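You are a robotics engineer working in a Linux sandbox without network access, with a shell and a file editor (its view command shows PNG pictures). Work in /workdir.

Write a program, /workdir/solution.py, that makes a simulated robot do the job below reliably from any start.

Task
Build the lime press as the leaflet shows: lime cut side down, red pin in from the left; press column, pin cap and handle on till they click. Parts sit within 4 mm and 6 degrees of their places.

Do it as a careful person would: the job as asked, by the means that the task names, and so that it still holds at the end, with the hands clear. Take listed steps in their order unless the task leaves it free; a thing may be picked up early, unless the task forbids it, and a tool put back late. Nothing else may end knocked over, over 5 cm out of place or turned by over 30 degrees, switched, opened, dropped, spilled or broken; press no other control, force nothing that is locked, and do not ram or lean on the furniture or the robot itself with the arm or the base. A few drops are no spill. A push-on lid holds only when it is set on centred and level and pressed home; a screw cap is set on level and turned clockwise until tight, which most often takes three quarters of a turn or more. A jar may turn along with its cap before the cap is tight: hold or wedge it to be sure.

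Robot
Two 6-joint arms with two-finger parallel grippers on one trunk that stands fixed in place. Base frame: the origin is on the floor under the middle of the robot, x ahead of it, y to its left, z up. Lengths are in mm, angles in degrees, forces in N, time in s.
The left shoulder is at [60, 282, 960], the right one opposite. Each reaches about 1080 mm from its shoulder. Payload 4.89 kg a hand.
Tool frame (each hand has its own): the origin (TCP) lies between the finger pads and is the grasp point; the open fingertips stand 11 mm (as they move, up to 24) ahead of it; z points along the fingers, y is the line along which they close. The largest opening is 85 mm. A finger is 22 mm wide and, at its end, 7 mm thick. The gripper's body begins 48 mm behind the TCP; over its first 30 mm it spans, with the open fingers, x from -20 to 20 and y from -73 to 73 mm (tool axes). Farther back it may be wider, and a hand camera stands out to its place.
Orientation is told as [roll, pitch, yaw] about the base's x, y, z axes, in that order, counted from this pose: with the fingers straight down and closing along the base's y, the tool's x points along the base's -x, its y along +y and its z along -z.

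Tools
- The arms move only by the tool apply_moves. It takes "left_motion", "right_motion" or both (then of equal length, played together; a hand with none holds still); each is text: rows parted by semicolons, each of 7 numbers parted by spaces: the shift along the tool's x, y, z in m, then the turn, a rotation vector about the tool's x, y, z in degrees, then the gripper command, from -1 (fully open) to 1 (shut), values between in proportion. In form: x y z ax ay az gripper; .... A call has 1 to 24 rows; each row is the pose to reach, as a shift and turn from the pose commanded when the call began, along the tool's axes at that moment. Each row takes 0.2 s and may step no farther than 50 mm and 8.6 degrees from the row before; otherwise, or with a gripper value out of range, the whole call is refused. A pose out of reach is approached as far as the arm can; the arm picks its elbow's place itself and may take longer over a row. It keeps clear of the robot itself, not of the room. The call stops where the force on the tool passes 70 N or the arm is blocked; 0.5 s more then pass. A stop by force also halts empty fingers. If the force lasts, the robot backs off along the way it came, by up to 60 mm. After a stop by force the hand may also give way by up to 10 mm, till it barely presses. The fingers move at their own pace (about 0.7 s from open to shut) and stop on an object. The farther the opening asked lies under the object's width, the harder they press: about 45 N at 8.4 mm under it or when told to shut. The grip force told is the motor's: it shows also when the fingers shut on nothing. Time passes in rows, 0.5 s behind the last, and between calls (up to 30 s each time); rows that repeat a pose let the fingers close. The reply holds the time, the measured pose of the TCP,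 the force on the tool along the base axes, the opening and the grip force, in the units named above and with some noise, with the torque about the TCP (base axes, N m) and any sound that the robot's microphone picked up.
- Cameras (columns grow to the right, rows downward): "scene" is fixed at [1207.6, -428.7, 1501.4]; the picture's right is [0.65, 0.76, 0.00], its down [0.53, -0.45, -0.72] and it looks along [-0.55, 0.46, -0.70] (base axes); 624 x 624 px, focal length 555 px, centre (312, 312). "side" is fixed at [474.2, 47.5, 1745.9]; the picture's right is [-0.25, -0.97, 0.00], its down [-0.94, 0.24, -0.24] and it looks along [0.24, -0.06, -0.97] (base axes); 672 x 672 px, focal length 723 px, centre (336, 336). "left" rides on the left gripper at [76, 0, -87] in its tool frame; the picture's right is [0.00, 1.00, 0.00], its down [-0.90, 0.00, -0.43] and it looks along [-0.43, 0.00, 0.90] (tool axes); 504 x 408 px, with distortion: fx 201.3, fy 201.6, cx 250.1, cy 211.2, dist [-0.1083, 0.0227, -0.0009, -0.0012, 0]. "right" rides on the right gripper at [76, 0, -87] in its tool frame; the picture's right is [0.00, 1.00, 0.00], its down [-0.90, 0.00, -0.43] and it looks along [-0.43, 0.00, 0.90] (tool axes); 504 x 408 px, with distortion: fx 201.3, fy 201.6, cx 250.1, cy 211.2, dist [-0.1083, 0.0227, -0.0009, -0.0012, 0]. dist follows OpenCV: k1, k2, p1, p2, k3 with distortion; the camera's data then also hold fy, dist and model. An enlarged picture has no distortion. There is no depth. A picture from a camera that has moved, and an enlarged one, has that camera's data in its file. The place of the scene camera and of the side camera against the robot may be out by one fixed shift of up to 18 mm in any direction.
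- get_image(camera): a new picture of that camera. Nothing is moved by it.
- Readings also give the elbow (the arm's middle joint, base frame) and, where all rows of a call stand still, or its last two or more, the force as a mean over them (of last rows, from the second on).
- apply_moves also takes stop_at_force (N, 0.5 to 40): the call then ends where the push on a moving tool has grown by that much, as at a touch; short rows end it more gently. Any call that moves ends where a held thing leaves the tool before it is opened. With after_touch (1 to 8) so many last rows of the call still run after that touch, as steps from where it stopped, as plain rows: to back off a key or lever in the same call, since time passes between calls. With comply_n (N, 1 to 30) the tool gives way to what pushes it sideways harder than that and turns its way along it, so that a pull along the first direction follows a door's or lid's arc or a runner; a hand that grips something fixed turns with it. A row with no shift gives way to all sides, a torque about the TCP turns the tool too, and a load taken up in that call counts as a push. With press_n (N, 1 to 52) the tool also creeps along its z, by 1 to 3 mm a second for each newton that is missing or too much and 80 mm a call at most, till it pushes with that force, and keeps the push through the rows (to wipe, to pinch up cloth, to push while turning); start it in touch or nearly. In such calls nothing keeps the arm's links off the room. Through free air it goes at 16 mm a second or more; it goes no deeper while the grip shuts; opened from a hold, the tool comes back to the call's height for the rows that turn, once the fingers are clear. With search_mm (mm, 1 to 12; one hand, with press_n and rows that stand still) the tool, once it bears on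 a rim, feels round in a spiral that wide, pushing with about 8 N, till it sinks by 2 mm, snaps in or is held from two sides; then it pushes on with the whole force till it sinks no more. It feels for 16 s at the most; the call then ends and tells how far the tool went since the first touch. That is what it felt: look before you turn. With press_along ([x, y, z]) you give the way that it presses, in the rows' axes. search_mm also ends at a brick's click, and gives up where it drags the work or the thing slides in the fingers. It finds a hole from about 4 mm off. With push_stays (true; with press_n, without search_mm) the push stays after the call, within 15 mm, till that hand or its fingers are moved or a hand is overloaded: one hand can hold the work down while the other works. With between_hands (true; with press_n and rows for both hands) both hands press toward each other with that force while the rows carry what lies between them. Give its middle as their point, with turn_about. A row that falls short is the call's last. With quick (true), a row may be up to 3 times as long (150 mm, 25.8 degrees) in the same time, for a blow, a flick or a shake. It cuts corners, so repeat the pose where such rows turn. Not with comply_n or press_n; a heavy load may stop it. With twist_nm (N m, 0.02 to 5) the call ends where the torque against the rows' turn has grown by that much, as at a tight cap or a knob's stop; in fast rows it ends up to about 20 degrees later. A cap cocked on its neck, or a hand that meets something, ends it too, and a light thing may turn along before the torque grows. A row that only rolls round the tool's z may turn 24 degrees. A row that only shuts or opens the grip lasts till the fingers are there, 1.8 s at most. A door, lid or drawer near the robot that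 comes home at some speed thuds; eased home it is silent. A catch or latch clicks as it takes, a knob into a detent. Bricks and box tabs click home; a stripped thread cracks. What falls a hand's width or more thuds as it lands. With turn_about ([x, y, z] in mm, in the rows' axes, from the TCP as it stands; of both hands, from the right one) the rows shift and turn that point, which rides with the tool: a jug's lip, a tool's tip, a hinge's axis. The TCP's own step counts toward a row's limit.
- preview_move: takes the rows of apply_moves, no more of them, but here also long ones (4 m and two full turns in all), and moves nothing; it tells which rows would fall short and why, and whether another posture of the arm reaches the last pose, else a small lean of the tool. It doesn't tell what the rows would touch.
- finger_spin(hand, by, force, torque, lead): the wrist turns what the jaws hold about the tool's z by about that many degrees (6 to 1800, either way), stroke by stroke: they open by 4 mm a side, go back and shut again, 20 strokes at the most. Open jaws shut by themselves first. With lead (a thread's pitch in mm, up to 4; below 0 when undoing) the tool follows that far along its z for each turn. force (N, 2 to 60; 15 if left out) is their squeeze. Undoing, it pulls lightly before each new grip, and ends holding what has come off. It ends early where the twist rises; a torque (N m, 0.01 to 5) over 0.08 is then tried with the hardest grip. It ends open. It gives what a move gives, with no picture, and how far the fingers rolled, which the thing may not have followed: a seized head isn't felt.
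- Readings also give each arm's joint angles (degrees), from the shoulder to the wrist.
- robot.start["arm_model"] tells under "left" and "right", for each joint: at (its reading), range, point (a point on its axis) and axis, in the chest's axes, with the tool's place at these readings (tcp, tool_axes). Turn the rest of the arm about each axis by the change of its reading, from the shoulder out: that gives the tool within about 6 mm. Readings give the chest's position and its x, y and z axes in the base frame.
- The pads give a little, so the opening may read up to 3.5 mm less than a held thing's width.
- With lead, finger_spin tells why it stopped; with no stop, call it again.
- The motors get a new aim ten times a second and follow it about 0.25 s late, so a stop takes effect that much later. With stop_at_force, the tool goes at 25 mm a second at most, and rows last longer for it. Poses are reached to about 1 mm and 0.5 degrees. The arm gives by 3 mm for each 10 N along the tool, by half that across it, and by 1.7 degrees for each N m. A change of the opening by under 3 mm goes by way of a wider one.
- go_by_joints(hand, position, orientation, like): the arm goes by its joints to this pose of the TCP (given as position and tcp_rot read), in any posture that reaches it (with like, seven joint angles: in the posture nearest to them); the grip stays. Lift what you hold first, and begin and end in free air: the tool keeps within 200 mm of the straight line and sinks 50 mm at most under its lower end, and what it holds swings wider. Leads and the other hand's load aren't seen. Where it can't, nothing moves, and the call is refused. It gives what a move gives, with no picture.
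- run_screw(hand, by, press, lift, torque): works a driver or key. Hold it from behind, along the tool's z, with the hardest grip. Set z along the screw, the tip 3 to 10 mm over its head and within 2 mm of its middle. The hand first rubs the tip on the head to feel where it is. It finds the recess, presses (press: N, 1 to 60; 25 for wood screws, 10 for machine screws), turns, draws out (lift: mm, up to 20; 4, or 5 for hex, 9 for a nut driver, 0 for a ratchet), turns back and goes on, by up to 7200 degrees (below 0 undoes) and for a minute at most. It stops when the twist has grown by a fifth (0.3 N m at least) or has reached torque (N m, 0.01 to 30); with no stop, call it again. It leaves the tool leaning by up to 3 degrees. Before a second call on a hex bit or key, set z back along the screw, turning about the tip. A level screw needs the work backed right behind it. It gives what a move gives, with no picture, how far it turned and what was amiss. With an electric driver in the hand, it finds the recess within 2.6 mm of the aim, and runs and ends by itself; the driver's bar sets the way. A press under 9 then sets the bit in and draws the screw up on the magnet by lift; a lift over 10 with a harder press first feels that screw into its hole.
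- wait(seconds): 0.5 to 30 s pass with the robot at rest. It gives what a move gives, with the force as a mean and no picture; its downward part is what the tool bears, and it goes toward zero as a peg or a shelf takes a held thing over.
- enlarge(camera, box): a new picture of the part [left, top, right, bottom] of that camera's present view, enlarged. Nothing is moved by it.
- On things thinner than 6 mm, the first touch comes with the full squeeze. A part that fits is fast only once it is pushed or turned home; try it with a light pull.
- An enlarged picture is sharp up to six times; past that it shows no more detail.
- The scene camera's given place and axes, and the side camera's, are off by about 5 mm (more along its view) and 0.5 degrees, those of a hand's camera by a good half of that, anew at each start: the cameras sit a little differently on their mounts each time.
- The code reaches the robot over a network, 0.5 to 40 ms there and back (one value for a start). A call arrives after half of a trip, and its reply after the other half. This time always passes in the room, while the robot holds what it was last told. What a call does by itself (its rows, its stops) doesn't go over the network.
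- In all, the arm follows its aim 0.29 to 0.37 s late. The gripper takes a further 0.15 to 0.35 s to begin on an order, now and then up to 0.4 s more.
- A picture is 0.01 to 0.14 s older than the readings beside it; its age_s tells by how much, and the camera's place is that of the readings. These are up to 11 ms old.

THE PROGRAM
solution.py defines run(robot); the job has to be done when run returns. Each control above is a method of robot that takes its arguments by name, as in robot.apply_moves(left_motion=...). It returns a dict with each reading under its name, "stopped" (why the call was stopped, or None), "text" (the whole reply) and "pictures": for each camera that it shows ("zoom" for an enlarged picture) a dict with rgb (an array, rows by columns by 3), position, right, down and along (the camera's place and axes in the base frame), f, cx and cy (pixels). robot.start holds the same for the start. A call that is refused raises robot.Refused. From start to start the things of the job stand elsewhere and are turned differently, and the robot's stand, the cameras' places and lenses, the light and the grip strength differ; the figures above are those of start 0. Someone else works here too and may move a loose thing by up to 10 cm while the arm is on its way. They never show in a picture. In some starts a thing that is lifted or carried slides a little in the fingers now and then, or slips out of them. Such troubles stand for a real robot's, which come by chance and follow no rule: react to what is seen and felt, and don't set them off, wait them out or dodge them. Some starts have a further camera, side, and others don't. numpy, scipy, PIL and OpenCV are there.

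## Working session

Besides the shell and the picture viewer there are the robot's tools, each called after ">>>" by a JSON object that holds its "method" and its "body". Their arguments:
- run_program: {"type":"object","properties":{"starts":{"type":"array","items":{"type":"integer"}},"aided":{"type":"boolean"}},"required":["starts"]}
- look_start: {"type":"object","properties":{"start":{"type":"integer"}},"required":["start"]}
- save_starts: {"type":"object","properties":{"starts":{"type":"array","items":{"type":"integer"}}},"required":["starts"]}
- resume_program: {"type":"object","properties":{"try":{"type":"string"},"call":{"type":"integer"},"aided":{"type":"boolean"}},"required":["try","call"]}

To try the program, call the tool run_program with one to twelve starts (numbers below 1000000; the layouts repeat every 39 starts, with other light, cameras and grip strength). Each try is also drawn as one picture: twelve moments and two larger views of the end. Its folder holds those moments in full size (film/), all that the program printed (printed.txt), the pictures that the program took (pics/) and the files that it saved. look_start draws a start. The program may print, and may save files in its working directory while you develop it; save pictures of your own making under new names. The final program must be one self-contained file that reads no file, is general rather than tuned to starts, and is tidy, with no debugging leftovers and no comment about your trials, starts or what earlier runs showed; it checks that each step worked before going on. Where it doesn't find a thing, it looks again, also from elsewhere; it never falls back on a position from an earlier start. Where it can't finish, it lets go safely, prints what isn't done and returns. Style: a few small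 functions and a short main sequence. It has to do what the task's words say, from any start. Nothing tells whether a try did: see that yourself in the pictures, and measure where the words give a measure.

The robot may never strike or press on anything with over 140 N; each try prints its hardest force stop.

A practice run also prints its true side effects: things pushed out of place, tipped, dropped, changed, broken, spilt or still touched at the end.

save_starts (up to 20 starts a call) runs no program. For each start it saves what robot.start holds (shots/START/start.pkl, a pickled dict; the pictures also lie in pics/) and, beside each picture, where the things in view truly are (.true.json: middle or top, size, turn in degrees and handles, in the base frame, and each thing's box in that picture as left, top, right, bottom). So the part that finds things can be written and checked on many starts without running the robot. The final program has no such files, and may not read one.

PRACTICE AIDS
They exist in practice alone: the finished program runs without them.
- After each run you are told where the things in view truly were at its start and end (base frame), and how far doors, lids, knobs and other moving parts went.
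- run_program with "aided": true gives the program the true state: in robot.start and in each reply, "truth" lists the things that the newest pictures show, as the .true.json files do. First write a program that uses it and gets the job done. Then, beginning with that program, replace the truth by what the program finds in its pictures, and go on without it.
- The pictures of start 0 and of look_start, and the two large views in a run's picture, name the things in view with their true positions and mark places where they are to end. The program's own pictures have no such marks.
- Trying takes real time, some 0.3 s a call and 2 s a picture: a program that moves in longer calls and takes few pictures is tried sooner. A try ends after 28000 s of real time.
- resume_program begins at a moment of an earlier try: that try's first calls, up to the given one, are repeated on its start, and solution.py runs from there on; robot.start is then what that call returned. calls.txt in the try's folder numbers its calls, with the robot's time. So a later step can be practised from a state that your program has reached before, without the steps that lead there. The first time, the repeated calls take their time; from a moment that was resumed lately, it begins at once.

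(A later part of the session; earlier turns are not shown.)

>>> {"method": "run_program", "body": {"starts": [157,159,167,175,178,186,187,188,183,168,190,28], "aided": true}}

```text
start 157: the program ran to its end; ended at 1342 s after 585 calls; force stops 0; side effects: none; picture: runs/043_start157/film.png
truly, at the start (base frame, mm): press base middle [762.0, -88.0, 749.0], turned 76.0 degrees; juice beaker middle [563.0, -418.0, 766.0], turned -17.0 degrees; ring bracket middle [832.0, 270.0, 757.0], turned 81.0 degrees; press funnel middle [780.0, 152.0, 762.0], turned -90.0 degrees; press strainer middle [618.0, -90.0, 748.0], turned -21.0 degrees; key lime half middle [634.0, -338.0, 756.0], turned -90.0 degrees; press lever middle [751.0, -225.0, 759.0], turned -90.0 degrees; pivot pin middle [652.0, 61.0, 756.0], turned 90.0 degrees; press column middle [879.0, 91.0, 812.0], turned -176.0 degrees; pin cap middle [624.0, -235.0, 756.0], turned 90.0 degrees; lever handle middle [652.0, -285.0, 757.0], turned -90.0 degrees; left press parts tray middle [712.0, 110.0, 754.0], turned -90.0 degrees; right press parts tray middle [712.0, -280.0, 748.0], turned -90.0 degrees
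truly, at the end (base frame, mm): press base middle [761.0, -80.0, 749.0], turned -91.0 degrees; juice beaker middle [741.0, -80.0, 778.0], turned 14.0 degrees; ring bracket middle [772.0, -81.0, 838.0], turned -91.0 degrees; press funnel middle [741.0, -80.0, 826.0], turned -116.0 degrees; press strainer middle [740.0, -80.0, 843.0], turned -27.0 degrees; key lime half middle [741.0, -80.0, 857.0], turned -15.0 degrees; press lever middle [758.0, -80.0, 873.0], turned -91.0 degrees; pivot pin middle [816.0, -79.0, 878.0], turned -122.0 degrees; press column middle [816.0, -81.0, 818.0], turned -91.0 degrees; pin cap middle [815.0, -104.0, 878.0], turned -1.0 degrees; lever handle middle [680.0, -79.0, 875.0], turned -91.0 degrees
Trouble: the bracket did not go home.
Trouble: the bracket did not go home.
Trouble: the fingers missed the cap.
The press is built.
clock 1342 cpu 270

start 159: the program ran to its end; ended at 1271 s after 561 calls; force stops 0; side effects: none; picture: runs/043_start159/film.png
truly, at the start (base frame, mm): press base middle [874.0, -32.0, 749.0], turned 75.0 degrees; juice beaker middle [1051.0, -295.0, 766.0], turned 129.0 degrees; ring bracket middle [814.0, 200.0, 762.0], turned -90.0 degrees; press funnel middle [1027.0, 51.0, 756.0], turned 102.0 degrees; press strainer middle [795.0, -399.0, 748.0], turned -95.0 degrees; key lime half middle [1034.0, -190.0, 751.0], turned 46.0 degrees; press lever middle [901.0, -175.0, 759.0], turned -90.0 degrees; pivot pin middle [802.0, 111.0, 756.0], turned 90.0 degrees; press column middle [738.0, 14.0, 812.0], turned -169.0 degrees; pin cap middle [774.0, -185.0, 756.0], turned 92.0 degrees; lever handle middle [802.0, -235.0, 757.0], turned -90.0 degrees; left press parts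 tray middle [862.0, 160.0, 754.0], turned -90.0 degrees
truly, at the end (base frame, mm): press base middle [799.0, -31.0, 749.0], turned -93.0 degrees; juice beaker middle [779.0, -30.0, 778.0], turned 125.0 degrees; ring bracket middle [810.0, -32.0, 838.0], turned -92.0 degrees; press funnel middle [779.0, -30.0, 826.0], turned 115.0 degrees; press strainer middle [778.0, -29.0, 843.0], turned -62.0 degrees; key lime half middle [779.0, -29.0, 857.0], turned 44.0 degrees; press lever middle [797.0, -30.0, 873.0], turned -93.0 degrees; pivot pin middle [854.0, -32.0, 878.0], turned -174.0 degrees; press column middle [854.0, -33.0, 818.0], turned -92.0 degrees; pin cap middle [853.0, -57.0, 878.0], turned -3.0 degrees; lever handle middle [719.0, -26.0, 875.0], turned -93.0 degrees
Trouble: the strainer does not sit right.
Trouble: the fingers missed the cap.
The press is built.
clock 1271 cpu 335

start 167: the program ran to its end; ended at 946 s after 439 calls; force stops 0; side effects: none; picture: runs/043_start167/film.png
truly, at the start (base frame, mm): press base middle [743.0, -34.0, 749.0], turned 111.0 degrees; juice beaker middle [862.0, -276.0, 771.0], turned -178.0 degrees; ring bracket middle [764.0, 200.0, 762.0], turned -90.0 degrees; press funnel middle [806.0, 316.0, 756.0], turned -113.0 degrees; press strainer middle [900.0, -404.0, 748.0], turned -60.0 degrees; key lime half middle [798.0, -412.0, 751.0], turned 30.0 degrees; press lever middle [881.0, -184.0, 759.0], turned -102.0 degrees; pivot pin middle [752.0, 111.0, 756.0], turned 90.0 degrees; press column middle [972.0, 144.0, 812.0], turned 140.0 degrees; pin cap middle [755.0, -168.0, 756.0], turned 82.0 degrees; lever handle middle [772.0, -222.0, 757.0], turned -102.0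 degrees; right press parts tray middle [832.0, -230.0, 748.0], turned -102.0 degrees; left press parts tray middle [812.0, 160.0, 754.0], turned -90.0 degrees
truly, at the end (base frame, mm): press base middle [798.0, -32.0, 749.0], turned -89.0 degrees; juice beaker middle [778.0, -32.0, 778.0], turned -175.0 degrees; ring bracket middle [810.0, -31.0, 838.0], turned -89.0 degrees; press funnel middle [778.0, -32.0, 826.0], turned -141.0 degrees; press strainer middle [778.0, -32.0, 843.0], turned -29.0 degrees; key lime half middle [779.0, -32.0, 857.0], turned -13.0 degrees; press lever middle [797.0, -31.0, 873.0], turned -89.0 degrees; pivot pin middle [854.0, -29.0, 878.0], turned -170.0 degrees; press column middle [853.0, -31.0, 818.0], turned 91.0 degrees; pin cap middle [854.0, -54.0, 878.0], turned -27.0 degrees; lever handle middle [719.0, -33.0, 875.0], turned -89.0 degrees
The press is built.
clock 946 cpu 219

start 175: the program ran to its end; ended at 778 s after 394 calls; force stops 0; side effects: none; picture: runs/043_start175/film.png
truly, at the start (base frame, mm): press base middle [851.0, 14.0, 749.0], turned 73.0 degrees; juice beaker middle [922.0, -243.0, 771.0], turned 88.0 degrees; ring bracket middle [814.0, 250.0, 762.0], turned -90.0 degrees; press funnel middle [1023.0, 283.0, 757.0], turned -153.0 degrees; press strainer middle [834.0, -376.0, 748.0], turned -127.0 degrees; key lime half middle [1014.0, -294.0, 751.0], turned 110.0 degrees; press lever middle [901.0, -125.0, 759.0], turned -90.0 degrees; pivot pin middle [802.0, 161.0, 756.0], turned 90.0 degrees; press column middle [787.0, 347.0, 812.0], turned 35.0 degrees; pin cap middle [774.0, -135.0, 756.0], turned 96.0 degrees; lever handle middle [802.0, -185.0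, 757.0], turned -90.0 degrees; left press parts tray middle [862.0, 210.0, 754.0], turned -90.0 degrees; right press parts tray middle [862.0, -180.0, 748.0], turned -90.0 degrees
truly, at the end (base frame, mm): press base middle [798.0, 12.0, 749.0], turned -89.0 degrees; juice beaker middle [779.0, 12.0, 778.0], turned 105.0 degrees; ring bracket middle [810.0, 12.0, 838.0], turned -89.0 degrees; press funnel middle [778.0, 11.0, 826.0], turned 158.0 degrees; press strainer middle [778.0, 11.0, 843.0], turned -51.0 degrees; key lime half middle [778.0, 12.0, 857.0], turned 125.0 degrees; press lever middle [796.0, 12.0, 873.0], turned -89.0 degrees; pivot pin middle [853.0, 14.0, 878.0], turned -155.0 degrees; press column middle [853.0, 12.0, 818.0], turned 91.0 degrees; pin cap middle [854.0, -11.0, 878.0], turned -1.0 degrees; lever handle middle [718.0, 11.0, 875.0], turned -89.0 degrees
Trouble: the base does not face the robot.
The press is built.
clock 778 cpu 118

start 178: the program ran to its end; ended at 906 s after 441 calls; force stops 0; side effects: none; picture: runs/043_start178/film.png
truly, at the start (base frame, mm): press base middle [682.0, -37.0, 749.0], turned 81.0 degrees; juice beaker middle [830.0, -279.0, 766.0], turned -83.0 degrees; ring bracket middle [614.0, 200.0, 762.0], turned -90.0 degrees; press funnel middle [580.0, 295.0, 756.0], turned -98.0 degrees; press strainer middle [837.0, -176.0, 748.0], turned 60.0 degrees; key lime half middle [661.0, -409.0, 751.0], turned 133.0 degrees; press lever middle [701.0, -175.0, 759.0], turned -90.0 degrees; pivot pin middle [602.0, 111.0, 756.0], turned 90.0 degrees; press column middle [551.0, 0.0, 812.0], turned 168.0 degrees; pin cap middle [574.0, -185.0, 756.0], turned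 92.0 degrees; lever handle middle [602.0, -235.0, 757.0], turned -90.0 degrees; left press parts tray middle [662.0, 160.0, 754.0], turned -90.0 degrees; right press parts tray middle [662.0, -230.0, 748.0], turned -90.0 degrees
truly, at the end (base frame, mm): press base middle [680.0, -34.0, 749.0], turned -92.0 degrees; juice beaker middle [660.0, -32.0, 778.0], turned -55.0 degrees; ring bracket middle [691.0, -36.0, 838.0], turned -91.0 degrees; press funnel middle [660.0, -35.0, 826.0], turned -129.0 degrees; press strainer middle [659.0, -35.0, 843.0], turned 74.0 degrees; key lime half middle [660.0, -35.0, 857.0], turned 161.0 degrees; press lever middle [678.0, -36.0, 873.0], turned -91.0 degrees; pivot pin middle [735.0, -34.0, 878.0], turned -31.0 degrees; press column middle [735.0, -36.0, 818.0], turned 89.0 degrees; pin cap middle [734.0, -59.0, 878.0], turned -176.0 degrees; lever handle middle [600.0, -35.0, 875.0], turned -90.0 degrees
The press is built.
clock 906 cpu 185

start 186: the program ran to its end; ended at 744 s after 369 calls; force stops 0; side effects: none; picture: runs/043_start186/film.png
truly, at the start (base frame, mm): press base middle [559.0, -82.0, 749.0], turned 102.0 degrees; juice beaker middle [605.0, -464.0, 766.0], turned 20.0 degrees; ring bracket middle [608.0, 280.0, 757.0], turned 119.0 degrees; press funnel middle [769.0, 9.0, 757.0], turned -55.0 degrees; press strainer middle [785.0, -287.0, 748.0], turned 116.0 degrees; key lime half middle [643.0, -318.0, 756.0], turned -177.0 degrees; press lever middle [651.0, -225.0, 759.0], turned -90.0 degrees; pivot pin middle [552.0, 61.0, 756.0], turned 90.0 degrees; press column middle [615.0, 83.0, 817.0], turned 129.0 degrees; pin cap middle [524.0, -235.0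, 756.0], turned 93.0 degrees; lever handle middle [552.0, -285.0, 757.0], turned -90.0 degrees; right press parts tray middle [612.0, -280.0, 748.0], turned -90.0 degrees; left press parts tray middle [612.0, 110.0, 754.0], turned -90.0 degrees
truly, at the end (base frame, mm): press base middle [559.0, -82.0, 749.0], turned -91.0 degrees; juice beaker middle [539.0, -82.0, 778.0], turned 50.0 degrees; ring bracket middle [571.0, -83.0, 838.0], turned -90.0 degrees; press funnel middle [539.0, -83.0, 826.0], turned -19.0 degrees; press strainer middle [539.0, -82.0, 843.0], turned 130.0 degrees; key lime half middle [540.0, -82.0, 857.0], turned -163.0 degrees; press lever middle [558.0, -83.0, 873.0], turned -90.0 degrees; pivot pin middle [615.0, -81.0, 879.0], turned -160.0 degrees; press column middle [614.0, -83.0, 818.0], turned 90.0 degrees; pin cap middle [615.0, -106.0, 879.0], turned -164.0 degrees; lever handle middle [480.0, -82.0, 875.0], turned -90.0 degrees; right press parts tray middle [612.0, -282.0, 748.0], turned -90.0 degrees
The press is built.
clock 744 cpu 142

start 187: the program ran to its end; ended at 1040 s after 482 calls; force stops 0; side effects: none; picture: runs/043_start187/film.png
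truly, at the start (base frame, mm): press base middle [805.0, -80.0, 749.0], turned 89.0 degrees; juice beaker middle [998.0, -365.0, 766.0], turned 0.0 degrees; ring bracket middle [764.0, 150.0, 762.0], turned -90.0 degrees; press funnel middle [974.0, 142.0, 757.0], turned 90.0 degrees; press strainer middle [866.0, -454.0, 748.0], turned 124.0 degrees; key lime half middle [776.0, -449.0, 751.0], turned -30.0 degrees; press lever middle [851.0, -225.0, 759.0], turned -90.0 degrees; pivot pin middle [752.0, 61.0, 756.0], turned 90.0 degrees; press column middle [809.0, 257.0, 812.0], turned 88.0 degrees; pin cap middle [724.0, -235.0, 756.0], turned 92.0 degrees; lever handle middle [752.0, -285.0, 757.0], turned -90.0 degrees; right press parts tray middle [812.0, -280.0, 748.0], turned -90.0 degrees; left press parts tray middle [812.0, 110.0, 754.0], turned -90.0 degrees
truly, at the end (base frame, mm): press base middle [792.0, -81.0, 749.0], turned -91.0 degrees; juice beaker middle [772.0, -80.0, 778.0], turned 13.0 degrees; ring bracket middle [803.0, -81.0, 838.0], turned -91.0 degrees; press funnel middle [773.0, -80.0, 826.0], turned 156.0 degrees; press strainer middle [773.0, -79.0, 843.0], turned 159.0 degrees; key lime half middle [772.0, -79.0, 857.0], turned -6.0 degrees; press lever middle [790.0, -80.0, 873.0], turned -92.0 degrees; pivot pin middle [847.0, -80.0, 878.0], turned -4.0 degrees; press column middle [847.0, -82.0, 818.0], turned 89.0 degrees; pin cap middle [847.0, -105.0, 879.0], turned -179.0 degrees; lever handle middle [712.0, -78.0, 875.0], turned -92.0 degrees
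Trouble: the funnel has slipped from the left hand.
Trouble: the strainer is not seen in its place.
The press is built.
clock 1040 cpu 237

start 188: the program ran to its end; ended at 1376 s after 643 calls; force stops 0; side effects: none; picture: runs/043_start188/film.png
truly, at the start (base frame, mm): press base middle [706.0, 10.0, 749.0], turned 93.0 degrees; juice beaker middle [490.0, -341.0, 766.0], turned -9.0 degrees; ring bracket middle [564.0, 250.0, 762.0], turned -90.0 degrees; press funnel middle [760.0, 268.0, 757.0], turned 68.0 degrees; press strainer middle [802.0, -286.0, 748.0], turned 63.0 degrees; key lime half middle [684.0, -349.0, 751.0], turned -62.0 degrees; press lever middle [651.0, -125.0, 759.0], turned -90.0 degrees; pivot pin middle [552.0, 161.0, 756.0], turned 90.0 degrees; press column middle [772.0, 131.0, 812.0], turned 63.0 degrees; pin cap middle [524.0, -135.0, 756.0], turned 92.0 degrees; lever handle middle [552.0, -185.0, 757.0], turned -90.0 degrees; right press parts tray middle [612.0, -180.0, 748.0], turned -90.0 degrees; left press parts tray middle [612.0, 210.0, 754.0], turned -90.0 degrees; lime press leaflet middle [936.0, 54.0, 873.0], turned -89.0 degrees
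truly, at the end (base frame, mm): press base middle [693.0, 19.0, 749.0], turned -92.0 degrees; juice beaker middle [672.0, 20.0, 778.0], turned 87.0 degrees; ring bracket middle [704.0, 18.0, 838.0], turned -91.0 degrees; press funnel middle [674.0, 18.0, 826.0], turned 36.0 degrees; press strainer middle [674.0, 18.0, 843.0], turned 92.0 degrees; key lime half middle [674.0, 18.0, 857.0], turned -30.0 degrees; press lever middle [691.0, 18.0, 873.0], turned -91.0 degrees; pivot pin middle [748.0, 19.0, 878.0], turned -163.0 degrees; press column middle [748.0, 17.0, 818.0], turned 89.0 degrees; pin cap middle [748.0, -6.0, 879.0], turned -166.0 degrees; lever handle middle [613.0, 18.0, 875.0], turned -91.0 degrees; left press parts tray middle [612.0, 210.0, 754.0], turned -90.0 degrees; right press parts tray middle [610.0, -185.0, 748.0], turned -92.0 degrees
Trouble: the cameras' views of the base do not agree.
Trouble: the fingers missed the beaker.
Trouble: the lime has slipped from the right hand.
Trouble: the lime has slipped from the right hand.
The press is built.
clock 1376 cpu 308

start 183: the program ran to its end; ended at 1932 s after 643 calls; force stops 0; side effects: none; picture: runs/043_start183/film.png
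truly, at the start (base frame, mm): press base middle [963.0, -28.0, 749.0], turned -77.0 degrees; juice beaker middle [896.0, -379.0, 766.0], turned -1.0 degrees; ring bracket middle [814.0, 200.0, 762.0], turned -90.0 degrees; press funnel middle [801.0, 13.0, 756.0], turned 131.0 degrees; press strainer middle [741.0, -94.0, 748.0], turned 163.0 degrees; key lime half middle [932.0, -267.0, 756.0], turned 169.0 degrees; press lever middle [901.0, -175.0, 759.0], turned -90.0 degrees; pivot pin middle [802.0, 111.0, 756.0], turned 90.0 degrees; press column middle [884.0, 92.0, 817.0], turned 121.0 degrees; pin cap middle [774.0, -185.0, 756.0], turned 95.0 degrees; lever handle middle [802.0, -235.0, 757.0], turned -90.0 degrees; right press parts tray middle [862.0, -230.0, 748.0], turned -90.0 degrees
truly, at the end (base frame, mm): press base middle [980.0, -16.0, 749.0], turned -77.0 degrees; juice beaker middle [896.0, -379.0, 766.0], turned -1.0 degrees; ring bracket middle [814.0, 200.0, 762.0], turned -90.0 degrees; press funnel middle [801.0, 13.0, 756.0], turned 131.0 degrees; press strainer middle [741.0, -94.0, 748.0], turned 163.0 degrees; key lime half middle [932.0, -267.0, 756.0], turned 169.0 degrees; press lever middle [901.0, -175.0, 759.0], turned -90.0 degrees; pivot pin middle [802.0, 111.0, 756.0], turned 90.0 degrees; press column middle [802.0, 344.0, 812.0], turned 105.0 degrees; pin cap middle [774.0, -185.0, 756.0], turned 95.0 degrees; lever handle middle [802.0, -235.0, 757.0], turned -90.0 degrees
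Trouble: the base is no longer where it was.
Trouble: the column does not come to lie as it has to.
                               ~~~~~~~~^^^^^^^^^^^^^^^^^^^^^
  File "solution.py", line 1619, in approach
    cell.park(cell.other(hand))
    ~~~~~~~~~^^^^^^^^^^^^^^^^^^
  File "solution.py", line 1045, in park
    self.travel(hand, PARKING[hand.side])
    ~~~~~~~~~~~^^^^^^^^^^^^^^^^^^^^^^^^^^
  File "solution.py", line 1039, in travel
    return hand.move(*[hand.within_reach(pose, 4) for pose in tops[:1] + tops + tops[-1:]], goal)
           ~~~~~~~~~^^^^^^^^^^^^^^^^^^^^^^^^^^^^^^^^^^^^^^^^^^^^^^^^^^^^^^^^^^^^^^^^^^^^^^^^^^^^^
  File "solution.py", line 700, in move
    if stopped := self.play([pose for leg in legs for pose in leg] + [goals[-1]]):
                  ~~~~~~~~~^^^^^^^^^^^^^^^^^^^^^^^^^^^^^^^^^^^^^^^^^^^^^^^^^^^^^^
  File "solution.py", line 684, in play
    stopped = self.link.call("apply_moves", **rows, **options)["stopped"]
              ~~~~~~~~~~~~~~^^^^^^^^^^^^^^^^^^^^^^^^^^^^^^^^^^
  File "solution.py", line 623, in call
    reply = getattr(self.robot, control)(**arguments)
  File "solution.py", line 1941, in call
    if DEV['clock']>TMAX: raise RuntimeError('dev time cap')
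                          ^^^^^^^^^^^^^^^^^^^^^^^^^^^^^^^^^^
RuntimeError: dev time cap

clock 1932 cpu 704

start 168: the program ran to its end; ended at 867 s after 414 calls; force stops 0; side effects: none; picture: runs/043_start168/film.png
truly, at the start (base frame, mm): press base middle [889.0, -24.0, 749.0], turned -86.0 degrees; juice beaker middle [1041.0, -324.0, 766.0], turned 71.0 degrees; ring bracket middle [814.0, 200.0, 762.0], turned -90.0 degrees; press funnel middle [1024.0, 96.0, 757.0], turned -27.0 degrees; press strainer middle [941.0, -277.0, 753.0], turned 52.0 degrees; key lime half middle [845.0, -353.0, 751.0], turned 92.0 degrees; press lever middle [901.0, -175.0, 759.0], turned -90.0 degrees; pivot pin middle [802.0, 111.0, 756.0], turned 90.0 degrees; press column middle [903.0, 330.0, 812.0], turned 42.0 degrees; pin cap middle [774.0, -185.0, 756.0], turned 97.0 degrees; lever handle middle [802.0, -235.0, 757.0], turned -90.0 degrees; left press parts tray middle [862.0, 160.0, 754.0], turned -90.0 degrees
truly, at the end (base frame, mm): press base middle [878.0, -27.0, 749.0], turned -87.0 degrees; juice beaker middle [859.0, -28.0, 778.0], turned 88.0 degrees; ring bracket middle [890.0, -26.0, 838.0], turned -87.0 degrees; press funnel middle [859.0, -27.0, 826.0], turned -74.0 degrees; press strainer middle [859.0, -27.0, 843.0], turned 61.0 degrees; key lime half middle [859.0, -28.0, 857.0], turned -175.0 degrees; press lever middle [877.0, -27.0, 873.0], turned -87.0 degrees; pivot pin middle [933.0, -22.0, 878.0], turned -1.0 degrees; press column middle [933.0, -24.0, 818.0], turned 93.0 degrees; pin cap middle [935.0, -47.0, 879.0], turned 0.0 degrees; lever handle middle [799.0, -31.0, 875.0], turned -87.0 degrees
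Trouble: the strainer is no longer where it was.
The press is built.
clock 867 cpu 168

start 190: the program ran to its end; ended at 657 s after 330 calls; force stops 0; side effects: none; picture: runs/043_start190/film.png
truly, at the start (base frame, mm): press base middle [810.0, 0.0, 749.0], turned -95.0 degrees; juice beaker middle [844.0, -225.0, 771.0], turned -90.0 degrees; ring bracket middle [714.0, 250.0, 762.0], turned -90.0 degrees; press funnel middle [649.0, 14.0, 756.0], turned 152.0 degrees; press strainer middle [766.0, -246.0, 753.0], turned -22.0 degrees; key lime half middle [711.0, -328.0, 751.0], turned 146.0 degrees; press lever middle [801.0, -125.0, 759.0], turned -90.0 degrees; pivot pin middle [702.0, 161.0, 756.0], turned 90.0 degrees; press column middle [928.0, 365.0, 812.0], turned -136.0 degrees; pin cap middle [674.0, -135.0, 756.0], turned 97.0 degrees; lever handle middle [702.0, -185.0, 757.0], turned -90.0 degrees; right press parts tray middle [762.0, -180.0, 748.0], turned -90.0 degrees; left press parts tray middle [762.0, 210.0, 754.0], turned -90.0 degrees
truly, at the end (base frame, mm): press base middle [810.0, 0.0, 749.0], turned -95.0 degrees; juice beaker middle [790.0, 2.0, 778.0], turned -95.0 degrees; ring bracket middle [822.0, 0.0, 838.0], turned -95.0 degrees; press funnel middle [791.0, 2.0, 826.0], turned 161.0 degrees; press strainer middle [791.0, 2.0, 843.0], turned -72.0 degrees; key lime half middle [791.0, 2.0, 857.0], turned 156.0 degrees; press lever middle [809.0, 0.0, 873.0], turned -95.0 degrees; pivot pin middle [865.0, -2.0, 879.0], turned -8.0 degrees; press column middle [865.0, -4.0, 818.0], turned -95.0 degrees; pin cap middle [863.0, -27.0, 879.0], turned -170.0 degrees; lever handle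 middle [731.0, 7.0, 875.0], turned -95.0 degrees
The press is built.
clock 657 cpu 116

start 28: the program ran to its end; ended at 850 s after 396 calls; force stops 0; side effects: none; picture: runs/043_start28/film.png
truly, at the start (base frame, mm): press base middle [696.0, 19.0, 749.0], turned -87.0 degrees; juice beaker middle [807.0, -234.0, 771.0], turned -17.0 degrees; ring bracket middle [664.0, 250.0, 762.0], turned -90.0 degrees; press funnel middle [871.0, 43.0, 756.0], turned -73.0 degrees; press strainer middle [733.0, -328.0, 748.0], turned 35.0 degrees; key lime half middle [594.0, -318.0, 751.0], turned 165.0 degrees; press lever middle [751.0, -125.0, 759.0], turned -90.0 degrees; pivot pin middle [652.0, 161.0, 756.0], turned 90.0 degrees; press column middle [819.0, 144.0, 817.0], turned 92.0 degrees; pin cap middle [624.0, -135.0, 756.0], turned 98.0 degrees; lever handle middle [652.0, -185.0, 757.0], turned -90.0 degrees; left press parts tray middle [712.0, 210.0, 754.0], turned -90.0 degrees; right press parts tray middle [712.0, -180.0, 748.0], turned -90.0 degrees
truly, at the end (base frame, mm): press base middle [696.0, 19.0, 749.0], turned -87.0 degrees; juice beaker middle [677.0, 18.0, 778.0], turned -14.0 degrees; ring bracket middle [708.0, 20.0, 838.0], turned -87.0 degrees; press funnel middle [677.0, 18.0, 826.0], turned -73.0 degrees; press strainer middle [677.0, 17.0, 843.0], turned 67.0 degrees; key lime half middle [677.0, 18.0, 857.0], turned 149.0 degrees; press lever middle [695.0, 20.0, 873.0], turned -88.0 degrees; pivot pin middle [752.0, 24.0, 879.0], turned -110.0 degrees; press column middle [751.0, 22.0, 818.0], turned 93.0 degrees; pin cap middle [753.0, -1.0, 879.0], turned -159.0 degrees; lever handle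 middle [617.0, 17.0, 875.0], turned -88.0 degrees
Trouble: the funnel did not go home.
Trouble: the strainer does not sit right.
The press is built.
clock 850 cpu 201
```

```bash
cd /workdir; grep -v "vs truth\|find " runs/043_start183/log.txt | cut -c1-190 | head -50; grep "vs truth base" runs/043_start183/log.txt
```

```text
  25 wood [-0.28999999165534973, -0.7900000214576721, -0.3100000023841858, -0.7799999713897705]
  81 calibrated {'left': array([-0.2, -1.5, -2. ,  0.3,  0.2, -0.3]), 'right': array([-1.7, -2.3,  5.2,  0.2,  0.1, -0.1])} [np.float64(0.5), np.float64(0.29), np.float64(0.47), np.float64(0
  81 wall -634.0498906852649
  81 slide 7.9 ('right', 0, array([-30. ,  -6.8]), 0)
 115   seen base [ 1.4  0.  -0.7 -0.   0.   0.1] [0.65 0.62]
 120   confirm base [12.7  9.   0.  -0.   0.  -0. ] 0.17
Trouble: the base is no longer where it was.
 153 slide 8.6 ('right', 0, array([-60. , -21.7]), 0)
 168   seen base [ 1.3  0.2 -0.4 -0.   0.   0.1] [0.66 0.61]
 172   confirm base [-0.1  0.3  0.1 -0.   0.1 -0. ] 0.66
 174    in base r [-0.5  0.  -0.4  0.  -0.1  0.2] F [-0.2, 0.1, -0.8] gap 0.0   #80
 178    slid r 10 F [4.6, 2.8, 6.8] gap 0.0   #82
 185   seen base [ 4.4  7.5 -0.1  3.  -0.2  0.4] [0.20 0.06]
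 211 plan column None
 211 relay column left 6 w 30 lean 10 10 to [801.3 344.9 738.9] up [0. 0. 1.]
 230   seen column [-0.7  1.   2.1  0.1 -0.1  0. ] [0.48 0.47]
 230 plan column None
 230 relay column left 6 w 30 lean 10 10 to [801.3 344.9 738.9] up [0. 0. 1.]
 239   confirm column [ 0.2 -0.1  0.   0.  -0.   0. ] 0.51
 243    at l [ 0.  -1.2 -0.4 -0.2  0.2  0. ] F [0.4, 0.9, 0.3] gap 42.8   #115
 245    shut l F [0.1, 0.2, -0.3] gap 29.8   #116
 245   gauged column [-0.1 -0.7  0.  -0.2 -0.   0.1] 0.43
 254    down l [-1.2 -0.7 -3.  -0.1  0.1  0. ] F [1.0, 0.1, -1.5] gap 29.8 stopped in row 9 (left hand): the force on the tool changed   #120
 301 studied column [802.7 344.8 812.5] up [ 0. -0.  1.] 0.42
 369 studied column [802.8 344.5 812.8] up [ 0. -0.  1.] 0.38
 369 plan column None
 369 relay column left 4 w 30 lean 0 0 to [801.3 344.9 738.9] up [0. 0. 1.]
 411   seen column [-0.7  0.8  1.2  0.2  0.1 -0.1] [0.43 0.38]
 411 plan column None
 411 relay column left 4 w 30 lean 0 0 to [801.3 344.9 738.9] up [0. 0. 1.]
 426   confirm column [ 0.1  0.  -0.   0.   0.  -0. ] 0.49
 430    at l [ 0.6  0.5 -1.   0.1 -0.1 -0.2] F [0.0, 0.3, -0.3] gap 43.6   #174
 432    shut l F [0.4, 0.5, -0.1] gap 30.1   #175
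 432   gauged column [-0.3 -0.5  0.  -0.  -0.  -0. ] 0.47
 438    down l [ 0.8  0.6 -3.6  0.  -0.2  0.1] F [0.2, 0.0, -1.7] gap 30.1 stopped in row 9 (left hand): the force on the tool changed   #179
 485 studied column [801.5 345.  812.6] up [ 0. -0.  1.] 0.42
 559 studied column [801.5 345.  812.8] up [ 0. -0.  1.] 0.34
 559 plan column None
 559 relay column left 4 w 30 lean 0 0 to [801.3 344.9 738.9] up [0. 0. 1.]
 601   seen column [-0.6  0.9  0.6  0.4  0.2 -0.3] [0.44 0.39]
 601 plan column None
 601 relay column left 4 w 30 lean 0 0 to [801.3 344.9 738.9] up [0. 0. 1.]
 614   confirm column [ 0.1 -0.1  0.  -0.   0.   0. ] 0.47
 618    at l [ 0.3  0.3 -0.5  0.   0.1 -0.4] F [0.7, 0.5, 0.0] gap 42.8   #233
 620    shut l F [-0.7, -0.5, -0.6] gap 30.4   #234
 620   gauged column [-0.1 -0.3 -0.1 -0.1  0.1 -0. ] 0.48
 626    down l [ 1.2  0.2 -2.6 -0.1  0.2  0.1] F [1.3, -0.9, -2.4] gap 30.4 stopped in row 9 (left hand): the force on the tool changed   #238
 674 studied column [800.9 344.6 812.4] up [0. 0. 1.] 0.43
 750 studied column [800.9 344.3 812.8] up [ 0. -0.  1.] 0.39
 750 plan column None
  25      vs truth base [0.4 0.9 5.2] 0 tilt 0
  81      vs truth base [-0.6 -0.2  0.1] 0 tilt 0
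 115      vs truth base [ 0.7  0.1 -0.5] 0 tilt 0
 153      vs truth base [-0.3 -0.4 -0.2] 0 tilt 0
 168      vs truth base [ 0.9  0.1 -0.5] 0 tilt 0
 211      vs truth base [-0.5 -0.4 -0. ] 0 tilt 0
```

```bash
cd /workdir && echo S157; awk '/plan bracket/{f=1} /plan funnel/{f=0} f' runs/043_start157/log.txt | grep -v "round [lr]" | cut -c1-170 | head -70
```

```text
S157
 261 plan bracket ('left', 3.9, 10)
 277   seen column [-0.1 -0.1 -0.5 -0.   0.   0.2] [0.39 0.45]
 277      vs truth column [-1.3  0.1  0.2] 0 tilt 0
 286   seen bracket [-0.4 -1.1 -0.2 -0.4 -0.2  0. ] [0.56 0.56]
 286      vs truth bracket [-0.7  0.8  0.2] 0 tilt 0
 286 plan bracket ('left', 3.9, 10)
 291   confirm bracket [0.  0.3 0.  0.  0.  0. ] 0.62
 295    at l [ 0.1 -0.3  0.6 -0.1  0.2  0.2] F [0.1, -0.7, -0.6] gap 52.5   #134
 297    shut l F [-1.2, -0.1, 2.2] gap 39.3   #135
 297   gauged bracket [ 0.   0.3 -0.   0.1  0.   0.1] 0.57
 308   held bracket [-0.3 -0.3 -0.4 -0.1 -0.2  0.1] [-0.4 -0.5 -1.6 -0.1  0.4  0.1] [0.48 0.63]
 312    feel l [-0.2 -0.2 66.3] F [1.7, 0.0, -0.3] gap 39.0 stopped in row 8 (left hand): the force on the tool changed   #142
 318    press 4 l [-0.2 -0.2 66. ] F [2.2, 0.3, 3.4] gap 39.0   #143
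 339    press 4 l [ 0.8 -0.5 48.4] F [-0.7, 3.9, 0.3] gap 39.0   #153
 344    press 4 l [ 0.8 -0.4 37.2] F [-0.7, 5.2, -0.4] gap 39.0   #154
 348    press 4 l [ 0.9 -0.6 28.6] F [1.8, 3.0, -0.4] gap 39.0   #155
 352    press 4 l [ 0.8 -0.6 22.2] F [-0.1, 4.8, 0.8] gap 39.0   #156
 355    press 4 l [ 0.7 -0.5 15.1] F [0.7, 4.1, 0.4] gap 39.0   #157
 358    press 4 l [ 0.8 -0.6  9.2] F [0.1, 5.2, -0.2] gap 39.0   #158
 360    press 4 l [ 0.7 -0.4  6.2] F [1.7, 4.4, 1.9] gap 39.0   #159
 362    press 4 l [ 0.7 -0.7  2.8] F [-0.4, 5.4, 2.0] gap 39.0   #160
 364    press 4 l [ 0.7 -0.7  2.7] F [1.2, 4.2, 3.6] gap 39.0   #161
 366    press 8 l [ 0.8 -0.7  2.6] F [-0.7, 4.5, 6.1] gap 39.0   #162
 367    press 2 l [ 0.7 -0.7  2.7] F [-1.4, 5.4, 2.3] gap 39.0   #163
 370    ! heard: pop #164
Trouble: the bracket did not go home.
 384    down l [-0.5  0.5 -1.7  0.1  0.   0.5] F [0.4, -0.8, 0.5] gap 39.0 stopped in row 11 (left hand): the force on the tool changed  #168
 399 lean [ 0.1 -0.6 -0. ]
 406    touching r [ 0.  -0.1 11.9 -0.1  0.  -0.1] F [-0.5, -0.2, 0.4] gap 14.1 stopped in row 6 (right hand): the force on the tool changed ['heard: snap'] #178
 410    secured r F [-3.4, -1.6, 25.2] gap 14.1   #181
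 463 find bracket [(0.54, 0.7)]
 463 studied bracket [831.1 271.3 757. ] up [-0.  0.  1.] 0.6
 463      vs truth bracket [-0.9  0.3 -0. ] 0 tilt 0
 502   seen beaker [ 0.   0.4 -0.3  0.6 -0.7  0. ] [0.44 0.68]
 502      vs truth beaker [-0.1  0.4  0.8]  tilt 0
 502 plan bracket ('left', 3.8, 10)
 518   seen column [-0.2 -0.3  0.1 -0.   0.   0.1] [0.41 0.45]
 518      vs truth column [-1.5 -0.2  0.3] 0 tilt 0
 528   seen bracket [ 0.2 -0.5  0.3 -0.6 -0.2 -0.3] [0.51 0.53]
 528      vs truth bracket [-1.   0.4  0.1] 0 tilt 0
 528 plan bracket ('left', 3.9, 10)
 531   confirm bracket [-0.2  0.1  0.   0.   0.   0. ] 0.61
 535    at l [-0.1  0.  -0.2  0.1 -0.3 -0.1] F [-0.1, -0.6, 1.0] gap 52.6   #225
 537    shut l F [-0.2, 0.4, -0.1] gap 39.0   #226
 537   gauged bracket [-0.2  0.1  0.   0.1 -0.   0. ] 0.56
 549   held bracket [-0.3 -0.2 -0.3 -0.1 -0.2 -0. ] [-0.6 -0.1 -1.6 -0.   0.5  0.1] [0.48 0.62]
 565    feel l [ 1.3 -0.3  2.8] F [-0.6, -0.5, 0.7] gap 39.0 stopped in row 3 (left hand): the force on the tool changed   #237
 567    press 4 l [ 1.3 -0.3  2.7] F [-0.4, 0.2, 2.0] gap 39.0   #238
 569    press 8 l [ 1.3 -0.5  2.6] F [-2.8, 2.3, 7.9] gap 39.0   #239
 570    press 2 l [ 1.3 -0.3  2.7] F [-0.7, -0.1, 0.4] gap 39.0   #240
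Trouble: the bracket did not go home.
 587    down l [ 0.4  0.4 -1.5 -0.1 -0.1  0.2] F [0.3, 0.2, 0.5] gap 39.0 stopped in row 11 (left hand): the force on the tool changed  #245
 641 find bracket [(0.53, 0.7)]
 641 studied bracket [830.5 272.2 757. ] up [-0. -0.  1.] 0.6
 641      vs truth bracket [-0.5  0.2  0. ] 0 tilt 0
 680   seen beaker [-0.3 -0.3  0.3 -0.2  0.1 -0. ] [0.71 0.49]
 680      vs truth beaker [-0.3  0.2  1.2]  tilt 0
 680 plan bracket ('left', 3.9, 10)
 697   seen column [ 0.  0. -0. -0.  0. -0.] [0.42 0.46]
 697      vs truth column [-1.5 -0.2  0.3] 0 tilt 0
 706   seen bracket [ 0.1 -0.5  0.3 -0.4 -0.3 -0.2] [0.56 0.57]
 706      vs truth bracket [-0.4  0.4  0.2] 0 tilt 0
 706 plan bracket ('left', 3.9, 10)
 710   confirm bracket [-0.1  0.3  0.   0.  -0.  -0. ] 0.61
 714    at l [-0.2  0.1  0.  -0.  -0.2 -0.2] F [-0.6, 0.6, 0.2] gap 52.5   #292
 716    shut l F [0.5, -0.2, 0.6] gap 39.0   #293
 716   gauged bracket [-0.3  0.3 -0.   0.1 -0.   0. ] 0.57
 727   held bracket [-0.5 -0.2 -0.4 -0.1 -0.   0. ] [-0.5 -0.3 -0.8 -0.1  0.2  0. ] [0.63 0.67]
 743    feel l [0.8 0.  1.4] F [0.8, 0.8, 0.1] gap 39.0 stopped in row 2 (left hand): the force on the tool changed   #303
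 744    press 2 l [ 0.7 -0.   1.5] F [2.1, -0.2, 2.2] gap 39.0   #304
```

View /workdir/runs/043_start183/film.png

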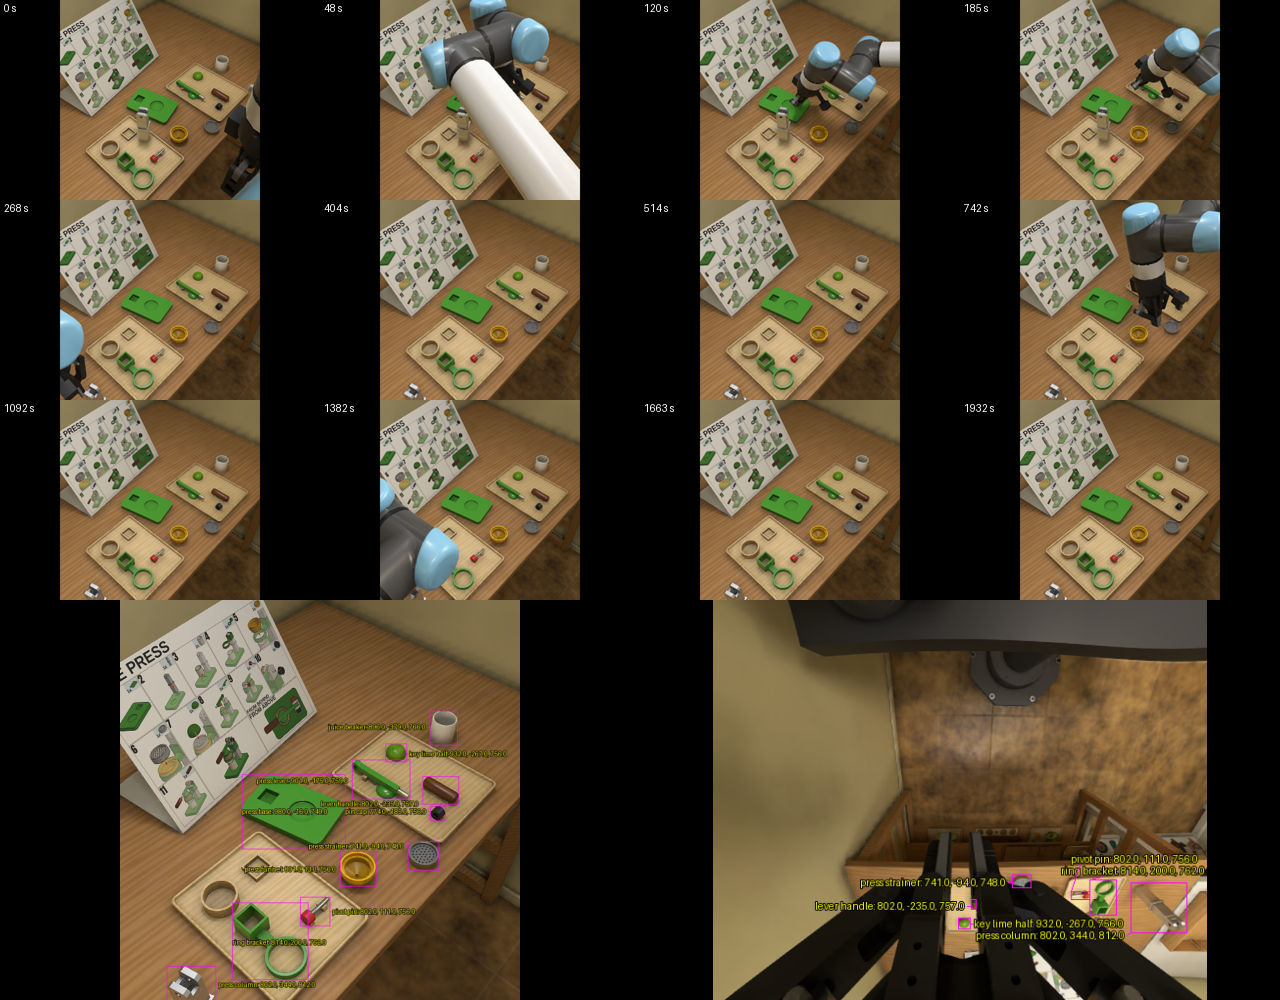

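```bash
cd /workdir && for r in runs/04[123]_*/log.txt; do if grep -q "slide .*', 0, " $r; then echo $r; grep -A7 "slide .*', 0, " $r | grep "slide\|slid\|in base\|seen base" | cut -c1-130; fi; done; sed -n 78,84p runs/043_start183/calls.txt | cut -c1-400
```

```text
runs/041_start12/log.txt
  77 slide 1.1 ('right', 0, array([-90. , -11.2]), 0)
 104   seen base [ 1.5 -0.4 -1.1  0.   0.   0. ] [0.67 0.64]
 112    in base r [-0.4  0.1 -0.7 -0.  -0.   0.2] F [0.7, 0.4, 0.2] gap 0.2 stopped in row 4 (right hand): the force on the tool c
 115    slid r 10 F [15.3, 1.1, 4.0] gap 0.2   #51
 122   seen base [ 5.1  0.1 -4.7 -0.   1.1 -0.9] [0.69 0.69]
runs/041_start27/log.txt
  74 slide 7.9 ('right', 0, array([-30. ,  -6.1]), 0)
 107   seen base [ 0.7  0.3 -0.1 -0.   0.1 -0.1] [0.65 0.59]
 144 slide 7.2 ('right', 0, array([ 0. , -5.8]), 0)
 158   seen base [ 0.2  0.4  0.6 -0.  -0.   0.1] [0.74 0.70]
runs/041_start3/log.txt
  75 slide 29.9 ('right', 0, array([-20. ,  -2.4]), 0)
 266 slide 26.0 ('right', 0, array([-80. ,  -2.4]), 0)
 303   seen base [-0.9  0.7 -0.5  0.   0.   0.1] [0.46 0.61]
 310    in base r [ 0.1  1.  -0.  -0.1  0.   0.3] F [0.3, -0.2, -0.7] gap 0.0   #107
 312    slid r 5 F [2.9, -0.5, 7.1] gap 0.0   #108
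 318   seen base [-11.3  -2.2  -4.4   0.5  -0.4  -0.2] [0.60 0.57]
runs/041_start33/log.txt
  80 slide 0.9 ('right', 0, array([-50. ,  -1.2]), 0)
 107   seen base [ 0.9 -0.2 -0.8 -0.  -0.  -0.1] [0.62 0.53]
 116    in base r [ 0.5  0.8 -0.3 -0.   0.1  0. ] F [0.0, 0.1, -0.3] gap 0.0   #50
 119    slid r 5 F [16.7, 0.7, 4.3] gap 0.0   #52
 126   seen base [ 4.9  1.  -4.2 -0.7  1.   0.5] [0.59 0.54]
runs/041_start4/log.txt
  74 slide 1.2 ('right', 0, array([-100. ,   -2.4]), 0)
 106   seen base [ 0.9 -0.6 -0.3 -0.   0.   0. ] [0.64 0.57]
 113    in base r [-0.2 -0.1 -0.2 -0.1  0.1  0.2] F [-0.8, 0.8, 0.0] gap 0.0   #49
 116    slid r 10 F [3.1, 0.8, 5.2] gap 0.0   #51
 123   seen base [   0.2    2.5   -4.    -0.3   -0.5 -179.6] [0.25 0.26]
runs/042_start33/log.txt
  80 slide 0.9 ('right', 0, array([-50. ,  -1.2]), 0)
 113   seen base [ 0.8  0.  -0.5 -0.   0.  -0.1] [0.60 0.55]
 124    in base r [-0.2  0.5 -0.5  0.  -0.   0.2] F [0.0, -0.1, 1.0] gap 0.0   #53
 128    slid r 5 F [13.6, 0.9, 1.9] gap 0.0   #55
 135   seen base [ 5.   1.4 -3.  -0.6  0.9  0.8] [0.68 0.70]
runs/042_start4/log.txt
  78 slide 1.2 ('right', 0, array([-100. ,   -2.6]), 0)
 111   seen base [ 0.8 -0.5 -0.1 -0.   0.   0. ] [0.59 0.57]
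 118    in base r [-0.3  0.1 -0.7 -0.1 -0.1 -0.1] F [1.4, 0.2, 0.2] gap 0.0   #49
 119    slid r 5 F [2.9, 0.7, 5.5] gap 0.0   #50
 126   seen base [12.3  0.3 -4.  -0.5 -0.5 -0.3] [0.34 0.33]
runs/043_start159/log.txt
  79 slide 29.7 ('right', 0, array([-20. ,  -2.6]), 0)
 276 slide 26.0 ('right', 0, array([-80. ,  -2.6]), 0)
 312   seen base [ 0.  -0.9 -0.2 -0.  -0.1 -0.2] [0.63 0.70]
 319    in base r [-0.3 -0.4 -0.7  0.1 -0.1 -0.2] F [-0.4, -0.2, -0.2] gap 0.1   #108
 321    slid r 5 F [8.7, 0.6, 4.6] gap 0.1   #109
 327   seen base [-5.6 -2.  -3.4  0.2 -0.9 -0.5] [0.63 0.58]
runs/043_start168/log.txt
  78 slide 1.1 ('right', 0, array([-90. , -10.7]), 0)
 111   seen base [ 0.8 -1.4 -0.3 -0.  -0.   0.2] [0.61 0.48]
 118    in base r [-1.4  0.3  0.2 -0.   0.  -0. ] F [-0.2, 1.4, -0.8] gap 0.0   #49
 120    slid r 5 F [12.5, 0.3, 3.0] gap 0.0   #50
 126   seen base [ 7.2 -0.1 -5.2 -0.2  1.2 -1.7] [0.63 0.54]
runs/043_start183/log.txt
  81 slide 7.9 ('right', 0, array([-30. ,  -6.8]), 0)
 115   seen base [ 1.4  0.  -0.7 -0.   0.   0.1] [0.65 0.62]
 153 slide 8.6 ('right', 0, array([-60. , -21.7]), 0)
 168   seen base [ 1.3  0.2 -0.4 -0.   0.   0.1] [0.66 0.61]
 174    in base r [-0.5  0.  -0.4  0.  -0.1  0.2] F [-0.2, 0.1, -0.8] gap 0.0   #80
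 178    slid r 10 F [4.6, 2.8, 6.8] gap 0.0   #82
 185   seen base [ 4.4  7.5 -0.1  3.  -0.2  0.4] [0.20 0.06]
78 172.5 s apply_moves
79 172.6 s enlarge
80 174.2 s apply_moves
81 176.2 s apply_moves
82 178.1 s apply_moves
83 180.1 s apply_moves
84 182.3 s apply_moves
```

```bash
cd /workdir && for s in 159 187 28; do echo S$s; grep -B12 -A5 "Trouble: the strainer" runs/043_start$s/log.txt | grep -v "find \|plan" | cut -c1-150; done; for s in 157 159; do echo S$s; grep -B4 -A7 "missed the cap" runs/043_start$s/log.txt | grep "confirm\|shut\|studied\|at r" | cut -c1-150; done; head -8 runs/043_start188/log.txt | cut -c1-420
```

```text
S159
 613   seen strainer [ 1.4 -1.3 -0.5 -0.9  0.8 -0. ] [0.47 0.49]
 613      vs truth strainer [-0.6 -0.3 -0.6]  tilt 0
 617   confirm strainer [ 0.9  0.3  0.1  0.  -0.   0. ] 0.5
 622    at r [ 0.3  0.1  0.  -0.2 -0.1 -0.2] F [-0.1, -0.2, -0.4] gap 64.3   #271
 624    shut r F [-0.3, -0.2, 0.1] gap 51.1   #272
 624   gauged strainer [-0.4  0.1 -0.4  0.  -0.1 -0. ] 0.48
 632   held strainer [0.2 0.2 0.2 0.  0.  0. ] [ 0.2  0.2  0.3 -0.   0.2  0. ] [0.67 0.70]
 637    feel r [-0.2 -0.1 -0.6] F [-2.0, -0.4, 3.5] gap 51.1   #278
 638    press 2 r [-0.2 -0.  -0.6] F [-0.1, -0.9, 0.3] gap 51.1   #279
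 646   seen strainer [  2.    0.6  16.  176.8 -23.4  -1.7] [0.59 0.43]
 646      vs truth strainer [-0.8 -0.1 -0.7]  tilt 1
Trouble: the strainer does not sit right.
 696 studied strainer [779.6 -30.4 843.9] up [ 0. -0.  1.] 0.55
 775 studied strainer [779.5 -30.5 844.3] up [-0.  0.  1.] 0.63
 775      vs truth strainer [-0.5 -0.5  0.3]  tilt 1
S187
 534   seen strainer [ 1.3 -1.8 -0.9  0.  -0.6  0. ] [0.60 0.63]
 534      vs truth strainer [-0.2  0.4 -0.1]  tilt 0
 539   confirm strainer [ 0.2  0.   0.  -0.  -0.   0. ] 0.67
 543    at r [ 0.5  0.1 -0.4 -0.2 -0.1 -0. ] F [-0.5, 0.2, -0.2] gap 64.5   #251
 545    shut r F [-1.0, 0.2, 0.8] gap 50.9   #252
 545   gauged strainer [ 0.1 -0.6  0.   0.   0.   0. ] 0.65
 554   held strainer [-0.3  0.1 -0.2  0.   0.   0. ] [-0.4  0.5 -1.3  0.3  1.   0. ] [0.36 0.57]
 559    feel r [-0.1  0.7  2.1] F [0.3, -0.1, 1.0] gap 50.6 stopped in row 8 (right hand): the force on the tool changed  #258
 560    press 2 r [-0.2  0.7  1.8] F [1.1, -0.4, 2.0] gap 50.6   #259
 562    ! heard: pop #260
 568   seen strainer [ -0.1  -0.6  -1.2   0.4  -0.4 -14.9] [0.21 0.26]
Trouble: the strainer is not seen in its place.
 575 lean [-14.5   1.2   0. ]
 581    touching r [ 1.7  0.3 11.5 -0.1 -0.   0. ] F [0.1, 0.6, -0.1] gap 13.5 stopped in row 5 (right hand): the force on the tool changed  #273
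 587    secured r F [-9.9, 0.2, 25.9] gap 13.8   #276
 639 studied strainer [771.2 -79.9 843.5] up [ 0. -0.  1.] 0.51
S28
 367   seen strainer [ 4.1 -1.1 -0.3  0.2 -0.7  0. ] [0.51 0.68]
 367      vs truth strainer [-0.4 -0.9  0.5]  tilt 0
 373   confirm strainer [ 0.   0.4  0.  -0.  -0.   0. ] 0.7
 377    at r [ 0.1 -0.2 -0.5  0.1  0.1 -0. ] F [-0.4, 0.2, -0.1] gap 64.6   #182
 379    shut r F [-0.8, -0.1, 0.4] gap 51.0   #183
 379   gauged strainer [ 0.  -0.3 -0.1  0.  -0.   0. ] 0.64
 388   held strainer [-0.2  0.5 -0.1  0.1  0.1 -0. ] [-0.1  0.6 -0.5  0.2  0.5 -0. ] [0.67 0.71]
 395    feel r [ 0.5 -0.7  0.9] F [0.5, 0.0, -0.1] gap 51.0 stopped in row 8 (right hand): the force on the tool changed  #191
 396    press 2 r [ 0.6 -0.8  1. ] F [0.4, -0.3, 2.1] gap 51.0   #192
 404   seen strainer [   0.1   -0.2   14.2 -172.5   46.3    2.6] [0.46 0.52]
 404      vs truth strainer [-0.1  0.6 -0.3]  tilt 1
Trouble: the strainer does not sit right.
 454 studied strainer [677.7  16.5 843.8] up [0. 0. 1.] 0.59
 533 studied strainer [677.6  16.5 844. ] up [-0.  0.  1.] 0.6
 533      vs truth strainer [ 0.6 -0.5  1. ]  tilt 1
S157
1042   confirm cap [ 0.  -0.1  0.  -0.  -0.   0. ] 0.74
1046    at r [ 0.8 -0.2 -0.5 -0.1  0.2  0.2] F [-0.6, -0.1, 0.0] gap 35.5   #462
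1048    shut r F [-1.1, -0.5, -0.4] gap 13.4   #463
1114 studied cap [ 626.8 -206.3  755.8] up [0. 0. 1.] 0.61
S159
 975   confirm cap [ 0.1  0.1  0.  -0.   0.  -0. ] 0.76
 980    at r [-0.1 -0.3  0.2  0.1  0.2  0.2] F [-0.7, -0.8, -0.3] gap 34.9   #431
 981    shut r F [-0.9, 0.1, 0.0] gap 12.7   #432
1045 studied cap [ 773.1 -161.6  756.5] up [ 0. -0.  1.] 0.58
  23 find base [(0.35, 0.87), (0.24, 0.81), (0.2, 0.71), (0.18, 0.66), (0.17, 0.56)]
  23      vs truth base [ 2.4  4.5 -4.8] -180 tilt 0
  23 wood [-0.2800000011920929, -0.7200000286102295, -0.2800000011920929, -0.7300000190734863]
  23      vs truth leaflet [ 6.8  1.  -5.1] -1 tilt 0
  78 calibrated {'left': array([-2.4,  1.5, -4.3,  0.2, -0.3, -0.1]), 'right': array([ 2.5,  1.9,  5.4,  0. , -0.1,  0.1])} [np.float64(0.34), np.float64(0.34), np.float64(0.39), np.float64(0.33), np.float64(0.29), np.float64(0.28), np.float64(0.36), np.float64(0.4), np.float64(0.38), np.float64(0.25)]
Trouble: the cameras' views of the base do not agree.
 108 find base [(0.68, 0.88)]
 108      vs truth base [ 0.9  0.  -0.2] 0 tilt 0
```

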